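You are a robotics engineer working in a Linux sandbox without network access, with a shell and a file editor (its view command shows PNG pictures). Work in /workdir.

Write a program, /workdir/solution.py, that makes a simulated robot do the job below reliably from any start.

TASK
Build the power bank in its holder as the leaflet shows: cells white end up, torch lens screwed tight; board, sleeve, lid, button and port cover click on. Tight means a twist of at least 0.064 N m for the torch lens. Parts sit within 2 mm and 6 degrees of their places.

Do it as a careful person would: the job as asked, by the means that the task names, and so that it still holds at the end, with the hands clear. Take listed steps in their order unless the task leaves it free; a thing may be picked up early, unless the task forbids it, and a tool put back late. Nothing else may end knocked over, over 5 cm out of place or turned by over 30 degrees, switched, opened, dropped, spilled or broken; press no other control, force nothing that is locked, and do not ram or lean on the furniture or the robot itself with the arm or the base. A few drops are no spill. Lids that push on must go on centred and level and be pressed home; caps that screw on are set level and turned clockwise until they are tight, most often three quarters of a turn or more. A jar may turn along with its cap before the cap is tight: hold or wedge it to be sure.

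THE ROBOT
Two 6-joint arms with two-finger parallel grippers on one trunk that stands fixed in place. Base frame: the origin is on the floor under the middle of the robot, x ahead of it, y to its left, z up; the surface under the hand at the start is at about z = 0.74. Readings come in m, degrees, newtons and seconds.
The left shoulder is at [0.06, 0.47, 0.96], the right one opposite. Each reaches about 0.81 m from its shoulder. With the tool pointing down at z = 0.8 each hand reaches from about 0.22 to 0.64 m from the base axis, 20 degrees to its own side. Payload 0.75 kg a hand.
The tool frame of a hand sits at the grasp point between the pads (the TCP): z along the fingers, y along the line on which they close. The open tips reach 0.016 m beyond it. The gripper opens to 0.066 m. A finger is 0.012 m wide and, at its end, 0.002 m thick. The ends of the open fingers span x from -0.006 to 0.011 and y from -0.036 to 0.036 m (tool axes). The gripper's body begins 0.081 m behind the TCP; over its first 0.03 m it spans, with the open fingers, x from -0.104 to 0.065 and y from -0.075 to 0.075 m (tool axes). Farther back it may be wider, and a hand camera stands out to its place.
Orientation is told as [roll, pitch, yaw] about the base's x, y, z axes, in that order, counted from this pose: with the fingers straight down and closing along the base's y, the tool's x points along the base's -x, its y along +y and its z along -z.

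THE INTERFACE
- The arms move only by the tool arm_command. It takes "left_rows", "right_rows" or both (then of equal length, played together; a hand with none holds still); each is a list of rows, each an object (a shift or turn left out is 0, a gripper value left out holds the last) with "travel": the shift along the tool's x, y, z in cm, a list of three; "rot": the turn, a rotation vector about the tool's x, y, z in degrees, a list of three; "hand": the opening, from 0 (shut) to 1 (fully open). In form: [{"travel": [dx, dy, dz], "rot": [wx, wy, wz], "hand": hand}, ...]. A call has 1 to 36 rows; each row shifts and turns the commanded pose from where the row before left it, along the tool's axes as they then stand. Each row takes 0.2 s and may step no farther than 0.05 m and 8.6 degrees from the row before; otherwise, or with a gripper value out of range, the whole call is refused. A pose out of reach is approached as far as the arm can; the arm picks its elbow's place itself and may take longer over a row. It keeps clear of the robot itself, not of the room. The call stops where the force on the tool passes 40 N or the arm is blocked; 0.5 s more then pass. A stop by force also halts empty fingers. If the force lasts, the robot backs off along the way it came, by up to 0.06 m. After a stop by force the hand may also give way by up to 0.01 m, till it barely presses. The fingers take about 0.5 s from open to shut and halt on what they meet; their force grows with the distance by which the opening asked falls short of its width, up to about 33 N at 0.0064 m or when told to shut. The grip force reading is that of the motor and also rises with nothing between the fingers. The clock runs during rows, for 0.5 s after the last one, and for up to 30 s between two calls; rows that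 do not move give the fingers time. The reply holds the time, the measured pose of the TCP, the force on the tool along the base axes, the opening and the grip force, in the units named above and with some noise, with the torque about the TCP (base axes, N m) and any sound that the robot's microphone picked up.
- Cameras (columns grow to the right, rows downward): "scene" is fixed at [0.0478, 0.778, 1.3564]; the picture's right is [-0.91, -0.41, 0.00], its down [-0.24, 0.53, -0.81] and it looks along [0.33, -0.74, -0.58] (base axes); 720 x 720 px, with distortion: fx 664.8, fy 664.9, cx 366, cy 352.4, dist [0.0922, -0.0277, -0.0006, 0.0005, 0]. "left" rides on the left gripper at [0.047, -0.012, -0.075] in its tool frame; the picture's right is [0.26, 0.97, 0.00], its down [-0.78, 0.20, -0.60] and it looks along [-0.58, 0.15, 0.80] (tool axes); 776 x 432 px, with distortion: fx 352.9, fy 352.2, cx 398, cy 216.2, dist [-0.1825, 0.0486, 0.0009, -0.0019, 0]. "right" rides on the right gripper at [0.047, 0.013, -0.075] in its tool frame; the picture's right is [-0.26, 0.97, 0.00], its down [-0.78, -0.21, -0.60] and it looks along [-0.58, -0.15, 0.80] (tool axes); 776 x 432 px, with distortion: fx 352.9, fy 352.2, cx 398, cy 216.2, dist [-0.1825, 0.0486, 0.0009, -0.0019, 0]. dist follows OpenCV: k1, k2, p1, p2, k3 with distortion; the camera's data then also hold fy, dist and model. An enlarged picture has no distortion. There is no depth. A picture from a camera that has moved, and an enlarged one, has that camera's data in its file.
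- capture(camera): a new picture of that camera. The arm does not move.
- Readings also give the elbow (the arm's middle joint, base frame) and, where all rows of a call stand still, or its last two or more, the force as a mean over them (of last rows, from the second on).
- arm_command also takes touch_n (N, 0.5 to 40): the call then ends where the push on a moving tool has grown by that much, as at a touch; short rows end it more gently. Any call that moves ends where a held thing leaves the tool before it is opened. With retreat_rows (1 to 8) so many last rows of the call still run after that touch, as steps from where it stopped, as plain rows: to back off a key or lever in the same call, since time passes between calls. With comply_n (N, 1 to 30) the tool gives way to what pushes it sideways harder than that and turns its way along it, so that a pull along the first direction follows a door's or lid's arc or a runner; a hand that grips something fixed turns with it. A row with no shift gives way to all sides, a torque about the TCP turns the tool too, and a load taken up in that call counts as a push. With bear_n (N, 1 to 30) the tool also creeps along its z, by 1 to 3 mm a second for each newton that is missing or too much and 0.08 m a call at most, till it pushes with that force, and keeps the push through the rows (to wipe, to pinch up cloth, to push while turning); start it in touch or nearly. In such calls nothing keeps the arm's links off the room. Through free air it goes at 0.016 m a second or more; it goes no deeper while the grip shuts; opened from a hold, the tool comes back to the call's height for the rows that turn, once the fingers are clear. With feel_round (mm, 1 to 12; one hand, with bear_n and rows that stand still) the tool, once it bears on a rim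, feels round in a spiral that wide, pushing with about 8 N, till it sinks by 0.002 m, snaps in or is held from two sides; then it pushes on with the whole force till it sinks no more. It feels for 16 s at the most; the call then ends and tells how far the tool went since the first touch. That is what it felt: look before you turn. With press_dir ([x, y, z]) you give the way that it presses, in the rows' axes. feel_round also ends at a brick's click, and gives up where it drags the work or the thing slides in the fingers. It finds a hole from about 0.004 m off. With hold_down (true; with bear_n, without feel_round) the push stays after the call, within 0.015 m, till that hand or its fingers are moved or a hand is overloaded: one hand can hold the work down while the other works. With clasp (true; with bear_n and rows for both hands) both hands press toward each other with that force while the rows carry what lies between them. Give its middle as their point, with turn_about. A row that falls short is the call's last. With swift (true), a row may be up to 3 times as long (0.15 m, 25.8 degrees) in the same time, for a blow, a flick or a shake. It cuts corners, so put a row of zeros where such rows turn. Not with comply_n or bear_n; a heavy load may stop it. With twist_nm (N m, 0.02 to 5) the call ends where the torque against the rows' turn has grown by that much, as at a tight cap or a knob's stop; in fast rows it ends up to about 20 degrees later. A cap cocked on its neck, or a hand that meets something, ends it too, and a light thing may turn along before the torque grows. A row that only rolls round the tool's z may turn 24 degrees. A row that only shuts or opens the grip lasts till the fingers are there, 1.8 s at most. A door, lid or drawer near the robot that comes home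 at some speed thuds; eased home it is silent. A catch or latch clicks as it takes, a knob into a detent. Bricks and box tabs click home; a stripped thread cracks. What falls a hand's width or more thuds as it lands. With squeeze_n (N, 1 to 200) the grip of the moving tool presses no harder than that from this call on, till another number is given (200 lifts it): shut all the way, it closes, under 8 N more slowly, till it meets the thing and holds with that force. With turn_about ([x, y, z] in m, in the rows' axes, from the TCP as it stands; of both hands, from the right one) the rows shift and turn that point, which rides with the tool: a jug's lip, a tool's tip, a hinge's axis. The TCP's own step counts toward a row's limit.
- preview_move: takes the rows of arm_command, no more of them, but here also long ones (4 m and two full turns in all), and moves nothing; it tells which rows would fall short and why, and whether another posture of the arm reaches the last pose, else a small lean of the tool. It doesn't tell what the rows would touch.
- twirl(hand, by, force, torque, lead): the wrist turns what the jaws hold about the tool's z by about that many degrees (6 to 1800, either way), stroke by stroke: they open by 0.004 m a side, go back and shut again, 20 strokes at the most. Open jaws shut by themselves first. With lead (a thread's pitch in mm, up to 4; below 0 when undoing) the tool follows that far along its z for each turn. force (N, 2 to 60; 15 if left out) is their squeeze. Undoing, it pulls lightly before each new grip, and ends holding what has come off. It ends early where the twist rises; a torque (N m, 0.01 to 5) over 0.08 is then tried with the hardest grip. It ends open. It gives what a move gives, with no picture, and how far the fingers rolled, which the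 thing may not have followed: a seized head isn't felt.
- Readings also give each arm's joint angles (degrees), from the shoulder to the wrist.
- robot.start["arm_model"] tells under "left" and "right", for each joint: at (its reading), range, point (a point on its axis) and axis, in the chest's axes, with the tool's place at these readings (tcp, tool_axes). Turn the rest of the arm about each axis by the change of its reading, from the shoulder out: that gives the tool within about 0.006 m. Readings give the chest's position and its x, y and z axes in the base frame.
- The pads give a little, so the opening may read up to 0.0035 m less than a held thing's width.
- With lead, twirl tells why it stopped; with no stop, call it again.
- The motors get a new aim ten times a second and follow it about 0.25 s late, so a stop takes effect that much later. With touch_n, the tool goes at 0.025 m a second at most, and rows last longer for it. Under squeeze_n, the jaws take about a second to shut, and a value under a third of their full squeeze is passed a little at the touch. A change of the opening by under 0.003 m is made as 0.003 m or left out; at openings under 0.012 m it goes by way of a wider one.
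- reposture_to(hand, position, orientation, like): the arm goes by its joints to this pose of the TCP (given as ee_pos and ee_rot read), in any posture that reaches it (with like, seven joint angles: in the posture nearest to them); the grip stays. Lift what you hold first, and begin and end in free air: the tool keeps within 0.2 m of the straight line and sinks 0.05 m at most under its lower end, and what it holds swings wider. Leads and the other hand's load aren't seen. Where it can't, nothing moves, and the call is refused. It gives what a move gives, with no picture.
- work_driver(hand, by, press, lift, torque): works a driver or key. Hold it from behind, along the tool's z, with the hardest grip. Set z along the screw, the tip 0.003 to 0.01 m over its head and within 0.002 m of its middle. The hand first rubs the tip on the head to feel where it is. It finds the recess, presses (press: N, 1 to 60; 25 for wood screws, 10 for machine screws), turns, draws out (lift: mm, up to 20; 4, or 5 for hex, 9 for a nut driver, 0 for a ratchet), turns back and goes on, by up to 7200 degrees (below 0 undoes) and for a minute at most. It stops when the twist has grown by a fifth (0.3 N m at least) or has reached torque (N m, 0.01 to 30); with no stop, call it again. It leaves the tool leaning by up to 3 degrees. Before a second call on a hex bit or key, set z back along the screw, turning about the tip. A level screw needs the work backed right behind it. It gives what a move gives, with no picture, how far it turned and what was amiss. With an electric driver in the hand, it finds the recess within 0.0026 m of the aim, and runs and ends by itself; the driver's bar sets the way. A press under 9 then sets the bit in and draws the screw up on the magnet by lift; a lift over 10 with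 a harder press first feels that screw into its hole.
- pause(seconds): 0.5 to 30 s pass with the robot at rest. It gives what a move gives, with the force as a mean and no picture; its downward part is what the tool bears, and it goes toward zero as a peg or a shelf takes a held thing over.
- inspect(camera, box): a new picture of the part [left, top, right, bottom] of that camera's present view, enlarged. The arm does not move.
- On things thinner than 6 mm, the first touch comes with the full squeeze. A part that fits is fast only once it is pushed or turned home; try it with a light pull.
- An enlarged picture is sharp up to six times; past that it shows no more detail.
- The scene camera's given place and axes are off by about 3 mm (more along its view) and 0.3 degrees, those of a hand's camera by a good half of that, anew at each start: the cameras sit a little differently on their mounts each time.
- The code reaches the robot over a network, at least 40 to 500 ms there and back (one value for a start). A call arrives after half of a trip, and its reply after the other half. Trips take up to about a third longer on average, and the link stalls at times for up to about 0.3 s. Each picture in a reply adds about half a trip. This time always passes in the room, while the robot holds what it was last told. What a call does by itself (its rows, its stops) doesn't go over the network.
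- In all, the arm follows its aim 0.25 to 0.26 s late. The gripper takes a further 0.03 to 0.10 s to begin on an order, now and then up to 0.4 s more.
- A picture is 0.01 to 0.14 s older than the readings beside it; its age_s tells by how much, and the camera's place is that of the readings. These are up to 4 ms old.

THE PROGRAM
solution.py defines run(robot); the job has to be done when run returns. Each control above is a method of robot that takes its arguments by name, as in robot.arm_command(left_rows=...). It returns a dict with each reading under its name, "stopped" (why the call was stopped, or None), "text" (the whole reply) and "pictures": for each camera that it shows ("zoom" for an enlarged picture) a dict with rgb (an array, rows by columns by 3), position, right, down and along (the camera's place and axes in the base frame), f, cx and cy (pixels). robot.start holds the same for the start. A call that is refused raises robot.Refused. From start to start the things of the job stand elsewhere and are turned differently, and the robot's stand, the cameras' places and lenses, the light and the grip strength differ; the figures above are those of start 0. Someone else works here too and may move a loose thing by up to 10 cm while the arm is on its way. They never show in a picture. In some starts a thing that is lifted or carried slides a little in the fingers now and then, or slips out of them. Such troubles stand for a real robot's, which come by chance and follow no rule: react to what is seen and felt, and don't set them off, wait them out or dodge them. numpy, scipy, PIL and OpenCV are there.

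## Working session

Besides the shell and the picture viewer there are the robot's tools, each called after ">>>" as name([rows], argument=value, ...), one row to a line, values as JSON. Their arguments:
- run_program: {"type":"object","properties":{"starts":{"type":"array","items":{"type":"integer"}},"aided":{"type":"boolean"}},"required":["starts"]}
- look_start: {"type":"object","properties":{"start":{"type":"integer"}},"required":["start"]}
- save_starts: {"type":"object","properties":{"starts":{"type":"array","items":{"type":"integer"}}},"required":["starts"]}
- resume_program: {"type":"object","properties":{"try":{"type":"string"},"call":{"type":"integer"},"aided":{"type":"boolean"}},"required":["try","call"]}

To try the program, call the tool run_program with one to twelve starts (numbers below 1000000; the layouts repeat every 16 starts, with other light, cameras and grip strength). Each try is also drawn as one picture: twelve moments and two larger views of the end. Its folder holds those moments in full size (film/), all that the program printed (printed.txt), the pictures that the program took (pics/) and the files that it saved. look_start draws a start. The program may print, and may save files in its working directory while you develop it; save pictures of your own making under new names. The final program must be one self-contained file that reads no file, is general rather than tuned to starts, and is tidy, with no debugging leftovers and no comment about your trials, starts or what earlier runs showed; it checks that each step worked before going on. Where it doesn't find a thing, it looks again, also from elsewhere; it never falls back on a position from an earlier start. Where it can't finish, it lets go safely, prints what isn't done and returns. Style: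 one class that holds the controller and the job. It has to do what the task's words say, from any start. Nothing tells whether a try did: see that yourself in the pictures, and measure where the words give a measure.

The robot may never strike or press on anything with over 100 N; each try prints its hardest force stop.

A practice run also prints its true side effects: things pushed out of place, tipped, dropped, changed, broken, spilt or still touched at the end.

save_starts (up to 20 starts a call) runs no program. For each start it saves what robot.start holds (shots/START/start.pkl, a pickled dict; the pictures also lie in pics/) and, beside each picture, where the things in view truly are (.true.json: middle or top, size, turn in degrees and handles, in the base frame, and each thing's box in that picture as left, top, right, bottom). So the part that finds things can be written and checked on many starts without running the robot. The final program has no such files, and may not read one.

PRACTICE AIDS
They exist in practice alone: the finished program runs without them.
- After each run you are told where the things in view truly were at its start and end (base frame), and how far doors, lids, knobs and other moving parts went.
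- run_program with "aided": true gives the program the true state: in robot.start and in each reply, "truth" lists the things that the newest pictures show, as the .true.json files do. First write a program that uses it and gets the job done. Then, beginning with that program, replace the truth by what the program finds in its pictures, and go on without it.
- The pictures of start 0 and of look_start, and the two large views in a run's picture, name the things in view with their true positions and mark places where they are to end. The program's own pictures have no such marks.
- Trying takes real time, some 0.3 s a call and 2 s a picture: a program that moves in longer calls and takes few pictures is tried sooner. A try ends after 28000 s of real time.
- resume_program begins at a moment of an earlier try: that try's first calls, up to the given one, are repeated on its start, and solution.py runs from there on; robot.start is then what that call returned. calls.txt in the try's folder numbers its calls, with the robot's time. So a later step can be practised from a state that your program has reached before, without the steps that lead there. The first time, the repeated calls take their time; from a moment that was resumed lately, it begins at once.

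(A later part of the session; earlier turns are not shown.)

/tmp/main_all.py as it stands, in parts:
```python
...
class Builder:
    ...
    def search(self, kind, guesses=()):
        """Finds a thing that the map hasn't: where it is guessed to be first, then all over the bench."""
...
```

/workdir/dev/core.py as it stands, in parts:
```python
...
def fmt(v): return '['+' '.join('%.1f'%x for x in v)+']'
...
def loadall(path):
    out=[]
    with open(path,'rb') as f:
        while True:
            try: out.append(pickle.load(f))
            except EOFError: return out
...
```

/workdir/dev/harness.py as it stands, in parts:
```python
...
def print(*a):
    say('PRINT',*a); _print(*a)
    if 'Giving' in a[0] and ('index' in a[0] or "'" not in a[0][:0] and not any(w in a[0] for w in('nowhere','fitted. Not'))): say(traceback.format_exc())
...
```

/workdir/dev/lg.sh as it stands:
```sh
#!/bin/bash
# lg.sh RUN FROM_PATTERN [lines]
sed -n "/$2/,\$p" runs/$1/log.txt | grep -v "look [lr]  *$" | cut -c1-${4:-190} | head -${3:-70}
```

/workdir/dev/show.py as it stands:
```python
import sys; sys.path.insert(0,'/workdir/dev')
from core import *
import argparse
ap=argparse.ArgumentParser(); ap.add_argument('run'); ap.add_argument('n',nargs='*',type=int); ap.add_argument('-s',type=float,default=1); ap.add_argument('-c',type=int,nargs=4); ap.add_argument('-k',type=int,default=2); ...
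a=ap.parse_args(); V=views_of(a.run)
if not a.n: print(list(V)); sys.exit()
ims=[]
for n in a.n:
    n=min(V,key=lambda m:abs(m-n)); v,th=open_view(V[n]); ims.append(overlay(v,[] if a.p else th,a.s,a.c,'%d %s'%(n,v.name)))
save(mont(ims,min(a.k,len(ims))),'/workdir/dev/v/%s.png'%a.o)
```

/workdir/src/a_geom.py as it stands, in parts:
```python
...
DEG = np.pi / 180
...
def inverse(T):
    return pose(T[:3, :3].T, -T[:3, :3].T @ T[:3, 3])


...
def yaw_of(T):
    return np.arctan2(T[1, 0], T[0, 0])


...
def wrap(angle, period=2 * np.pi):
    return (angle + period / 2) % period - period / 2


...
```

```bash
cd /workdir && cat > dev/k28.py <<'E'
import sys,re; sys.path.insert(0,'/workdir/dev')
from core import *
for d in sys.argv[1:]:
    L=open(d+'/log.txt').read(); m=re.search(r'^(\d+) \S+ SEC sleeve True',L,re.M)
    if not m: continue
    n0=int(m.group(1)); V=[v for v in loadall(d+'/views.pkl') if v[0]<=n0]
    for v in V[-2:]:
        T={k:P for k,P,g,h in v[5]}
        print(d[-2:],v[0],v[1][0],*[k+fmt(np.r_[(inverse(T['holder'])@T[k])[:2,3]*1000,wrap(yaw_of(inverse(T['holder'])@T[k]),np.pi)/DEG]) for k in('tray','deep','shallow','sleeve')])
E
python3 dev/k28.py runs/031_*; sed -n '/^HOLDER\|^BARE_HOLDER\|^TRAY\|"tray"\|"holder"\|"sleeve"\|"lid"\|"cover"\|"button"/p' src/b_shapes.py | cut -c1-220
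```

```text
82 851 r tray[0.1 -0.2 0.0] deep[-2.6 -0.1 0.2] shallow[-0.8 -0.2 0.2] sleeve[-3.1 1.1 0.4]
82 860 r tray[0.1 -0.2 0.0] deep[-2.3 -0.1 0.2] shallow[-0.8 -0.1 0.3] sleeve[-0.5 0.3 0.4]
83 525 r tray[-0.2 -0.1 -0.0] deep[-1.1 -0.7 0.0] shallow[-0.4 -0.5 -0.0] sleeve[-0.3 -1.9 0.3]
83 533 r tray[-0.2 -0.1 -0.0] deep[-0.9 -0.6 0.0] shallow[-0.4 -0.4 -0.1] sleeve[0.4 -0.3 0.1]
84 489 r tray[-0.4 0.4 -1.1] deep[-0.5 -0.6 -0.1] shallow[0.4 -0.7 -0.2] sleeve[0.2 -0.3 -0.2]
84 499 r tray[-0.4 0.4 -1.1] deep[-0.3 -0.6 -0.2] shallow[0.4 -0.6 -0.2] sleeve[0.9 -0.2 -0.3]
85 558 l tray[-0.5 -0.7 0.2] deep[-0.5 0.3 -0.1] shallow[0.1 0.3 0.1] sleeve[0.1 0.7 -0.2]
85 570 l tray[-0.5 -0.7 0.2] deep[-0.5 0.3 -0.1] shallow[0.1 0.3 0.1] sleeve[-0.6 -0.2 -0.1]
86 580 l tray[0.2 -0.5 0.2] deep[-0.6 -0.0 0.0] shallow[-0.6 -0.4 -0.2] sleeve[0.1 0.3 -0.1]
86 589 l tray[0.2 -0.5 0.2] deep[-0.6 -0.0 0.0] shallow[-0.6 -0.2 -0.5] sleeve[0.2 0.3 -0.0]
88 760 r tray[-0.5 0.7 -0.1] deep[0.2 -0.0 0.2] shallow[0.9 0.8 0.2] sleeve[2.7 -2.7 0.0]
88 769 r tray[-0.5 0.7 -0.1] deep[0.2 -0.1 0.2] shallow[0.8 0.7 -0.0] sleeve[0.4 -0.4 0.0]
90 647 l tray[-0.3 -0.3 -0.1] deep[-1.1 4.5 -0.1] shallow[3.3 1.7 -0.1] sleeve[-1.4 2.9 -0.1]
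90 657 l tray[-0.3 -0.3 -0.1] deep[-0.9 4.6 -0.1] shallow[3.4 3.4 -0.6] sleeve[-0.1 2.5 -0.7]
91 574 l tray[-0.1 0.3 0.3] deep[-0.5 -0.3 0.2] shallow[-0.5 -0.3 0.2] sleeve[0.4 -1.1 0.1]
91 586 l tray[-0.1 0.3 0.3] deep[-0.5 -0.3 0.2] shallow[-0.5 -0.3 0.2] sleeve[-0.4 -0.3 -0.0]
BARE_HOLDER = [top_edge(circles(5.7, SCREWS, 12), 6.85, BLUE), foot_edge(circles(5.7, SCREWS, 12), 6.2, BLUE),
TRAY = [*flanged_rim(oblong(110.9, 47.8, 2), 17.45, oblong(114.4, 51.4, 3), 12, DARK),
    "holder": BARE_HOLDER + TRAY,
    "tray": TRAY,
    "sleeve": [
    "lid": [
    "cover": [
    "button": [
```

```bash
cd /workdir && sed -n '/^# ---.*shapes/,$p' src/b_shapes.py | cut -c1-200 | sed -n '60,170p'
```

```text
def turned_in(loop):
    return loop[0], -loop[1]


def flanks(diameter, low, high, tint, places=((0, 0),), step=2.0):
    """The outline of upright cylinders, which depends on the view."""
    heights = np.linspace(low, high, max(2, int(round((high - low) / step - 0.1))))
    return Record(kind="flank", axis=np.array([(x, y, z) for x, y in places for z in heights]) * MM,
                  radius=diameter / 2 * MM, tints=(tint, None))


def corners(length, width, corner=0.0):
    return [(sx * (length / 2 - corner), sy * (width / 2 - corner)) for sx, sy in ((1, 1), (-1, 1), (-1, -1), (1, -1))]


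def prism(normals, offsets, low, high, at):
    normals = np.vstack([raised(normals, 0), UP, -UP])
    return Record(kind="solid", normals=normals, offsets=(np.r_[offsets, high, -low] + normals[:, :2] @ at) * MM)


def block(length, width, low, high, corner=0.0, at=(0, 0)):
    angle = np.arange(8) * np.pi / 4
    normals = np.c_[np.cos(angle), np.sin(angle)]
    return prism(normals, np.abs(normals) @ (length / 2 - corner, width / 2 - corner) + corner, low, high, at)


def walls(length, width, low, high, thick, corner=0.0):
    return ([block(length - corner, thick, low, high, at=(0, side * (width - thick) / 2)) for side in (1, -1)]
            + [block(thick, width - corner, low, high, at=(side * (length - thick) / 2, 0)) for side in (1, -1)])


def drum(diameter, low, high, at=(0, 0)):
    angle = np.arange(16) * np.pi / 8
    return prism(np.c_[np.cos(angle), np.sin(angle)], np.full(16, 0.49 * diameter), low, high, at)


def flanged_rim(rim, high, flange, low, tint):
    """The outline of a rim on a slightly wider flange: whichever of the two sticks out."""
    upper, lower = top_edge(rim, high, tint), top_edge(flange, low, tint)
    slope = np.arctan2(flange[0][0, 0] - rim[0][0, 0], high - low)
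    upper.other, lower.face = (edge.out * np.cos(slope) + UP * np.sin(slope) for edge in (upper, lower))
    return [upper, lower]


HOLES = [(21.0 * i, 21.0 * j) for j in (0.5, -0.5) for i in range(-2, 3)]
SCREWS = corners(144, 74)
POSTS = [(34, 0), (-34, 0)]
BOSS = [(-38, 0)]
PORTS = [(28, 0), (42, 0)]
BARE_HOLDER = [top_edge(circles(5.7, SCREWS, 12), 6.85, BLUE), foot_edge(circles(5.7, SCREWS, 12), 6.2, BLUE),
               block(91, 68, 0, 8), block(132, 40, 0, 8)]
TRAY = [*flanged_rim(oblong(110.9, 47.8, 2), 17.45, oblong(114.4, 51.4, 3), 12, DARK),
        hole_edge(oblong(108, 45, 1), 17.45, None, DARK), *walls(110.9, 47.8, 5, 17.45, 1.5)]
SHAPES = {
    "holder": BARE_HOLDER + TRAY,
    "tray": TRAY,
    "rack": [
        top_edge(oblong(184.4, 76.2, step=4), 17, BLUE, BRIGHT), foot_edge(oblong(184.4, 76.2, step=4), 0, BLUE),
        marking(circles(19, [(36 * i, 19 * j) for i in range(-2, 3) for j in (1, -1)], 10), 17, DARK), block(184.4, 76.2, 0, 17)],
    "blue": [
        top_edge(oblong(106.1, 43.1), 1.3, BLUE), foot_edge(oblong(106.1, 43.1), 0, BLUE),
        marking(circles(11.9, HOLES, gap=0.55), 1.85, METAL), block(106.1, 43.1, 0, 1.3)],
    "deep": [
        top_edge(oblong(107, 44), 24, RED, BRIGHT), foot_edge(oblong(107, 44), 0, RED), marking(circles(18.9, HOLES), 24, DARK),
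        flanks(0.1, 2, 22, RED, corners(107, 44)), block(107, 44, 0, 24)],
    "cell": [
        flanks(17.8, 3, 62, GREEN), foot_edge(circles(17.8), 0.5, GREEN), marking(circles(14.5), 64.6, METAL),
        top_edge(circles(17.7), 64.3, GREEN), drum(17.8, 0, 64.6)],
    "shallow": [
        marking(circles(12.8, HOLES), 9.3, DARK), foot_edge(oblong(106.8, 43.9), 0, BLUE), top_edge(oblong(105.8, 43.4, 2), 11.3, BLUE),
        block(106.8, 43.9, 0, 9.3), *walls(105.8, 43.4, 0, 11.3, 2.2)],
    "red": [
        top_edge(oblong(99.9, 37.9), 1.6, RED), foot_edge(oblong(99.9, 37.9), 0, RED), marking(circles(5, HOLES, 10), 1.75, UNRED),
        top_edge(oblong(23.3, 11.4), 9.8, BLACK), foot_edge(oblong(23.3, 11.4), 1.6, BLACK), top_edge(circles(5.7, POSTS, 12), 9.8, UNRED),
        block(99.9, 37.9, 0, 1.6), block(23.3, 11.4, 0, 9.8), *[drum(5.7, 0, 9.8, at) for at in POSTS]],
    "board": [
        top_edge(oblong(96, 38, 2), 5.7, GREEN), foot_edge(oblong(96, 38, 2), 4.1, GREEN),
        top_edge(circles(13.8, BOSS), 10, RED), marking(circles(5.1, BOSS, 14), 10.9, YELLOW),
        top_edge(oblong(17.3, 11.6, at=(7, 0)), 11.3, RED), foot_edge(oblong(17.3, 11.6, at=(7, 0)), 5.7, RED),
        *[top_edge(oblong(5.6, 13, at=at), 14, RED) for at in PORTS], *[block(5.6, 13, 5, 14, at=at) for at in PORTS],
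        block(96, 38, 4.1, 5.7, 2), block(17.3, 11.6, 5, 11.3, at=(7, 0)), drum(13.8, 5, 10, BOSS[0]), block(6, 6, 5, 10, at=(-12, 0))],
    "sleeve": [
        top_edge(oblong(114.4, 51.4, 3), 81.8, BLUE, PALE), marking(oblong(111, 48, 2), 81.8, UNPALE),
        foot_edge(oblong(114.4, 51.4, 3), 0, BLUE), foot_edge(turned_in(oblong(111, 48, 2)), 0, NAVY),
        flanks(6, 3, 79, BLUE, corners(114.4, 51.4, 3)), *walls(114.4, 51.4, 0, 81.8, 1.6, 3)],
    "lid": [
        top_edge(oblong(114.3, 51.4, 3), 16, DARK, BRIGHT), foot_edge(oblong(114.3, 51.4, 3), 3.1, DARK),
        top_edge(circles(18, BOSS, 24), 22, BRIGHT), marking(circles(5.9, BOSS, 16), 22.1, YELLOW),
        top_edge(circles(13.6, [(-12, 0)]), 16, DARK), top_edge(oblong(24.7, 16.7, at=(35, 0)), 16, DARK),
        block(114.3, 51.4, 3.1, 16, 3), drum(18, 0, 22, BOSS[0])],
    "lens": [marking(circles(20.3, count=32), 12, EITHER), top_edge(circles(27.1, count=40), 12, PALE, PALE), drum(27.1, 0, 12)],
    "cover": [
        top_edge(oblong(28.05, 20.2, 1, step=1), 8.3, PALE), foot_edge(oblong(28.05, 20.2, 1, step=1), 5.2, PALE),
        block(28.05, 20.2, 5.2, 8.3, 1)],
    "button": [
        top_edge(circles(12.8, count=32), 8.5, RED), foot_edge(circles(12.8, count=32), 0, RED), flanks(12.8, 1, 8, RED, step=1),
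        drum(12.8, 0, 9)],
}
```

```bash
cd /workdir && dev/lg.sh 031_start91 "SEC lens" 400 150 | grep -v "^    p" | awk 'NR<32 || NR>95' | head -100
```

```text
784 1347s SEC lens True [0.0 0.0 0.0 0.0 0.0 0.0]
784 1347s PLAN cover [391.0 68.4 740.3 -0.4 -0.9 158.2] left direct cost 4.1 lean 24 at [0.0 0.0 6.9] cpu 0.0
788 1357s look l lid:154/0.98/10 cover:96/0.97/0 
788 1357s PLAN cover [391.0 68.4 740.3 -0.4 -0.9 158.2] left direct cost 4.0 lean 24 at [0.0 0.0 6.9] cpu 0.0
792 1368s look l lid?:0/0.00/0 cover:76/1.00/0 
794 1370s look l cover:96/1.00/1 
796 1372s look l cover:96/0.97/0 
799 1377s steer 3 [1.0 -0.4 1.1 0.0 -0.0 0.3] [-0.9 0.1 -0.1 0.0 0.3 -0.1]
800 1379s attach cover width 26.7 32.0
802 1380s look l cover:56/0.84/0 hand[0.0 0.2 -0.5 0.2 0.0 0.1]
806 1392s look l lid:99/0.95/7 cover:73/1.00/8 hand[1.0 0.0 -2.2 2.3 -0.0 0.2]
808 1393s look l lid:95/1.00/6 cover:76/1.00/3 hand[0.8 -0.4 -3.5 4.2 -0.1 0.2]
814 1402s look l lid:94/1.00/8 cover:76/1.00/0 hand[0.8 -0.4 -3.4 4.5 -0.0 0.3]
    f 815 [-1.7 -0.5 4.4 -0.1 0.1 0.1] F [-2.9 2.0 5.9]
    f 816 [-1.7 -1.0 4.7 0.0 -0.0 0.1] F [-1.6 1.0 6.3]
    f 817 [-1.3 -0.7 4.5 -0.1 0.1 0.0] F [-3.4 3.9 6.4]
    f 818 [-0.8 0.4 4.3 0.1 0.1 -0.1] F [-2.3 1.6 6.4]
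   push 9
822 1412s look l lid:94/1.00/3 cover:76/1.00/0 hand[0.7 -0.5 -3.4 5.1 -0.0 0.3]
   push 9
828 1419s look l lid:95/0.99/1 cover:76/1.00/0 hand[0.7 -0.7 -3.8 6.4 0.0 0.2]
    f 829 [-1.3 -0.2 4.3 -0.0 0.0 -0.0] F [-4.2 5.0 6.4]
   push 26
    f 835 [-1.4 -1.4 6.4 -0.2 -0.1 0.0] F [-2.7 3.1 -0.9]
836 1429s look l lid:94/1.00/1 cover:76/1.00/0 hand[0.7 -1.0 -4.0 7.9 0.1 0.2]
   push 9
   push 26
    f 845 [-1.3 -1.9 7.0 -0.4 -0.0 0.2] F [-0.7 1.5 -0.5]
846 1440s look l lid:94/0.99/2 cover:76/0.99/0 hand[0.7 -1.2 -4.4 9.0 0.1 0.1]
    f 847 [-0.1 0.9 6.7 0.1 -0.3 0.1] F [-2.1 1.3 6.3]
   push 9
   ! 978 ['heard: snap']
   ! 979 ['heard: pop']
    f 980 [-0.3 1.8 2.1 0.2 0.1 -164.8] F [3.5 -1.7 1.7]
982 1613s look l lid:84/0.96/1 button:31/0.97/1 
982 1613s REL button [0.1 0.4 2.2 0.1 -0.2 -0.0] snapped
982 1613s SEC button True [0.1 0.4 2.2 0.1 -0.2 -0.0]
PRINT The power bank is built.
left err [0.3 -0.1 -0.2 -0.8 -0.9 0.7] [-2.7 -0.1 -0.0 -0.1 0.2 0.0] [-0.0 0.1 -0.0 0.0 0.0 -0.0] [2.4 -0.8 -2.9 -0.1 -0.1 0.2]
right err [0.5 0.5 -0.4 -1.2 -0.1 0.2] [-0.3 -1.4 0.1 -0.0 -0.2 0.0] [0.0 0.1 -0.1 -0.0 0.0 0.0] [1.3 -0.8 0.6 -0.1 -0.1 0.3]
985 1625s END cpu 125
```

```bash
cd /workdir && dev/lg.sh 031_start91 "SEC cover" 60 150; grep -l "pop" runs/0[23]*/log.txt; grep -h "heard" runs/031*/log.txt | sed 's/.*heard/heard/' | sort | uniq -c; grep -B6 -A6 "pop" runs/031_start8*/log.txt runs/031_start90/log.txt runs/028*/log.txt | cut -c1-150 | head -70
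```

```text
954 1569s SEC cover True [-0.4 -1.2 2.0 -1.2 -0.8 -0.4]
954 1569s PLAN button [498.5 337.5 740.0 0.3 -0.4 2.9] left direct cost 2.5 lean 16 at [0.0 0.0 7.1] cpu 0.2
957 1576s look l lid:133/0.95/0 button:43/1.00/0 
957 1576s PLAN button [498.5 337.5 740.0 0.3 -0.4 2.9] left direct cost 2.5 lean 16 at [0.0 0.0 7.1] cpu 0.2
960 1584s look l lid?:0/0.00/0 button:43/1.00/1 
962 1586s look l button:42/0.95/0 
964 1587s look l button:44/0.89/0 
965 1589s steer 1 [-0.5 0.1 0.5 -0.1 0.1 0.0]
966 1590s attach button width 11.5 32.3
968 1592s look l button:24/0.96/1 hand[1.1 0.2 0.3 0.1 1.1 0.0]
971 1600s look l lid:69/0.99/0 button:25/1.00/1 hand[0.9 0.3 -0.9 0.1 -0.6 0.0]
973 1601s look l lid:62/0.98/0 button:25/0.88/1 hand[1.1 0.3 -1.9 0.1 -1.0 0.0]
    f 974 [-0.9 0.2 2.8 -0.1 -0.2 -164.8] F [-0.1 0.3 4.3]
    f 975 [-0.2 0.8 2.7 -0.0 -0.1 -165.0] F [-0.2 0.2 6.3]
    f 976 [-0.3 0.6 2.7 -0.0 0.0 -165.0] F [-2.3 2.3 5.0]
   push 26
    p 977 [-0.1 0.2 -0.2] F [0.8 -1.0 9.0]
   ! 978 ['heard: snap']
    p 978 [-0.7 0.5 -1.2] F [-1.8 0.7 15.6]
   ! 979 ['heard: pop']
    p 979 [-0.3 0.4 0.3] F [-3.7 2.0 -0.4]
    f 980 [-0.3 1.8 2.1 0.2 0.1 -164.8] F [3.5 -1.7 1.7]
982 1613s look l lid:84/0.96/1 button:31/0.97/1 
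982 1613s REL button [0.1 0.4 2.2 0.1 -0.2 -0.0] snapped
982 1613s SEC button True [0.1 0.4 2.2 0.1 -0.2 -0.0]
PRINT The power bank is built.
left err [0.3 -0.1 -0.2 -0.8 -0.9 0.7] [-2.7 -0.1 -0.0 -0.1 0.2 0.0] [-0.0 0.1 -0.0 0.0 0.0 -0.0] [2.4 -0.8 -2.9 -0.1 -0.1 0.2]
right err [0.5 0.5 -0.4 -1.2 -0.1 0.2] [-0.3 -1.4 0.1 -0.0 -0.2 0.0] [0.0 0.1 -0.1 -0.0 0.0 0.0] [1.3 -0.8 0.6 -0.1 -0.1 0.3]
985 1625s END cpu 125
runs/031_start91/log.txt
      1 heard: pop']
     42 heard: snap']
      1 heard: thud']
      1 heard: thud, thud']
```

```bash
cd /workdir && python3 dev/show.py runs/031_start91 802 806 808 814 828 846 -k 3 -s 3.5 -c 320 80 480 220
```

```text
(no output)
```

View /workdir/dev/v/a.png

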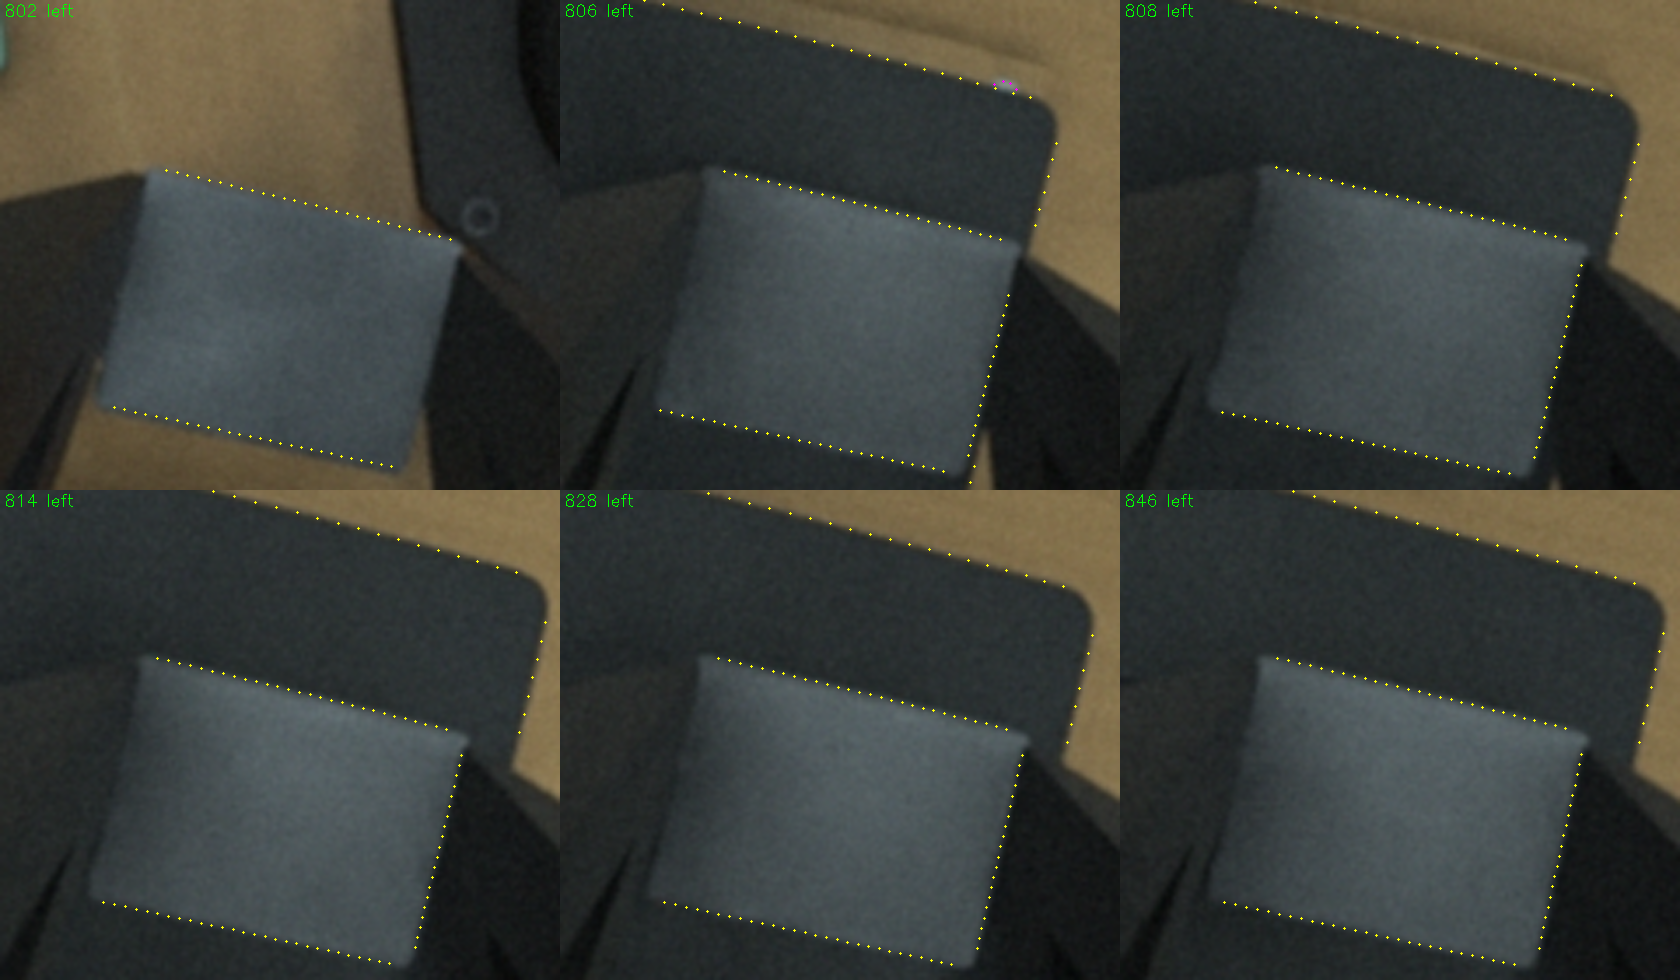

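```bash
cd /workdir && cat > dev/k29.py <<'E'
# in-hand change from attach to the first and to the third look, in the tool's axes about the part's origin
import sys,re; sys.path.insert(0,'/workdir/dev')
from core import *
import collections
R=collections.defaultdict(list)
for d in sys.argv[1:]:
    seq=None
    for l in open(d+'/log.txt'):
        m=re.search(r'attach (\w+)',l)
        if m: seq=[]; R[m.group(1)].append(seq)
        m=re.search(r'^(\d+) .*look .* hand\[(.*)\]',l)
        if m: seq.append(np.array(m.group(2).split(),float))
for k,v in R.items():
    v=[s for s in v if len(s)>=3]
    A=np.array([s[0] for s in v]); B=np.array([s[2]-s[0] for s in v])
    mad=lambda X:1.48*np.median(np.abs(X-np.median(X,0)),0)
    print('%-8s %3d first'%(k,len(v)),fmt(np.median(A,0)),'+-',fmt(mad(A)),'then',fmt(np.median(B,0)),'+-',fmt(mad(B)))
E
python3 dev/k29.py runs/031_*
```

```text
blue      14 first [-0.2 0.0 -0.2 0.6 0.0 0.0] +- [0.6 0.4 0.4 1.6 0.1 0.1] then [0.0 0.0 0.0 0.0 0.0 0.0] +- [0.3 0.1 0.1 0.1 0.1 0.0]
deep      13 first [-0.1 0.1 0.0 0.0 0.0 0.0] +- [0.3 0.1 0.1 0.1 0.1 0.1] then [0.0 0.0 0.0 0.0 0.0 0.0] +- [0.0 0.0 0.0 0.0 0.0 0.0]
cell     122 first [-0.2 0.1 0.1 -0.3 -0.4 0.0] +- [0.3 0.3 0.3 0.6 0.6 0.0] then [-0.1 0.0 0.1 -0.1 -0.2 0.0] +- [0.3 0.2 0.4 0.3 0.2 0.0]
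shallow   15 first [0.0 -0.1 0.2 0.0 0.0 0.0] +- [0.3 0.3 0.4 0.1 0.1 0.1] then [0.0 0.0 0.0 0.0 0.0 0.0] +- [0.1 0.0 0.1 0.1 0.1 0.0]
red       14 first [-0.1 0.1 -0.1 -0.1 0.0 -0.1] +- [0.3 0.3 0.4 0.3 0.1 0.1] then [0.0 0.0 0.0 0.1 0.1 0.0] +- [0.1 0.1 0.1 0.2 0.1 0.0]
sleeve    22 first [0.1 0.1 0.0 -0.1 0.1 0.1] +- [0.5 0.3 0.3 0.1 0.1 0.1] then [0.0 0.0 0.0 0.0 0.0 0.0] +- [0.1 0.0 0.1 0.0 0.0 0.0]
board     16 first [0.0 -0.1 0.1 0.1 0.1 -0.1] +- [0.6 0.4 0.5 1.0 0.2 0.5] then [0.1 0.0 0.0 0.2 0.0 0.0] +- [0.1 0.1 0.1 0.2 0.1 0.1]
lid       11 first [0.3 0.0 -0.1 0.0 -0.1 -0.3] +- [0.6 0.1 0.3 0.1 0.1 0.3] then [0.0 0.0 0.0 0.0 0.1 0.0] +- [0.0 0.0 0.0 0.1 0.1 0.0]
lens       8 first [0.5 -0.2 -0.8 -0.2 -0.3 0.0] +- [0.4 0.2 0.3 0.2 0.4 0.0] then [0.0 0.0 -0.1 -0.1 -0.1 0.0] +- [0.1 0.1 0.1 0.2 0.3 0.0]
cover      9 first [0.0 -0.3 0.0 0.0 0.0 0.1] +- [0.4 0.6 0.9 0.1 0.1 0.1] then [0.0 0.0 -2.5 0.0 -0.1 0.0] +- [0.7 0.1 0.7 0.4 1.3 0.1]
button     9 first [0.0 -0.2 0.0 0.1 0.3 0.0] +- [0.4 0.1 0.4 0.3 0.7 0.0] then [0.1 0.1 -1.4 0.0 -0.4 0.0] +- [0.1 0.1 0.6 1.2 1.8 0.0]
```

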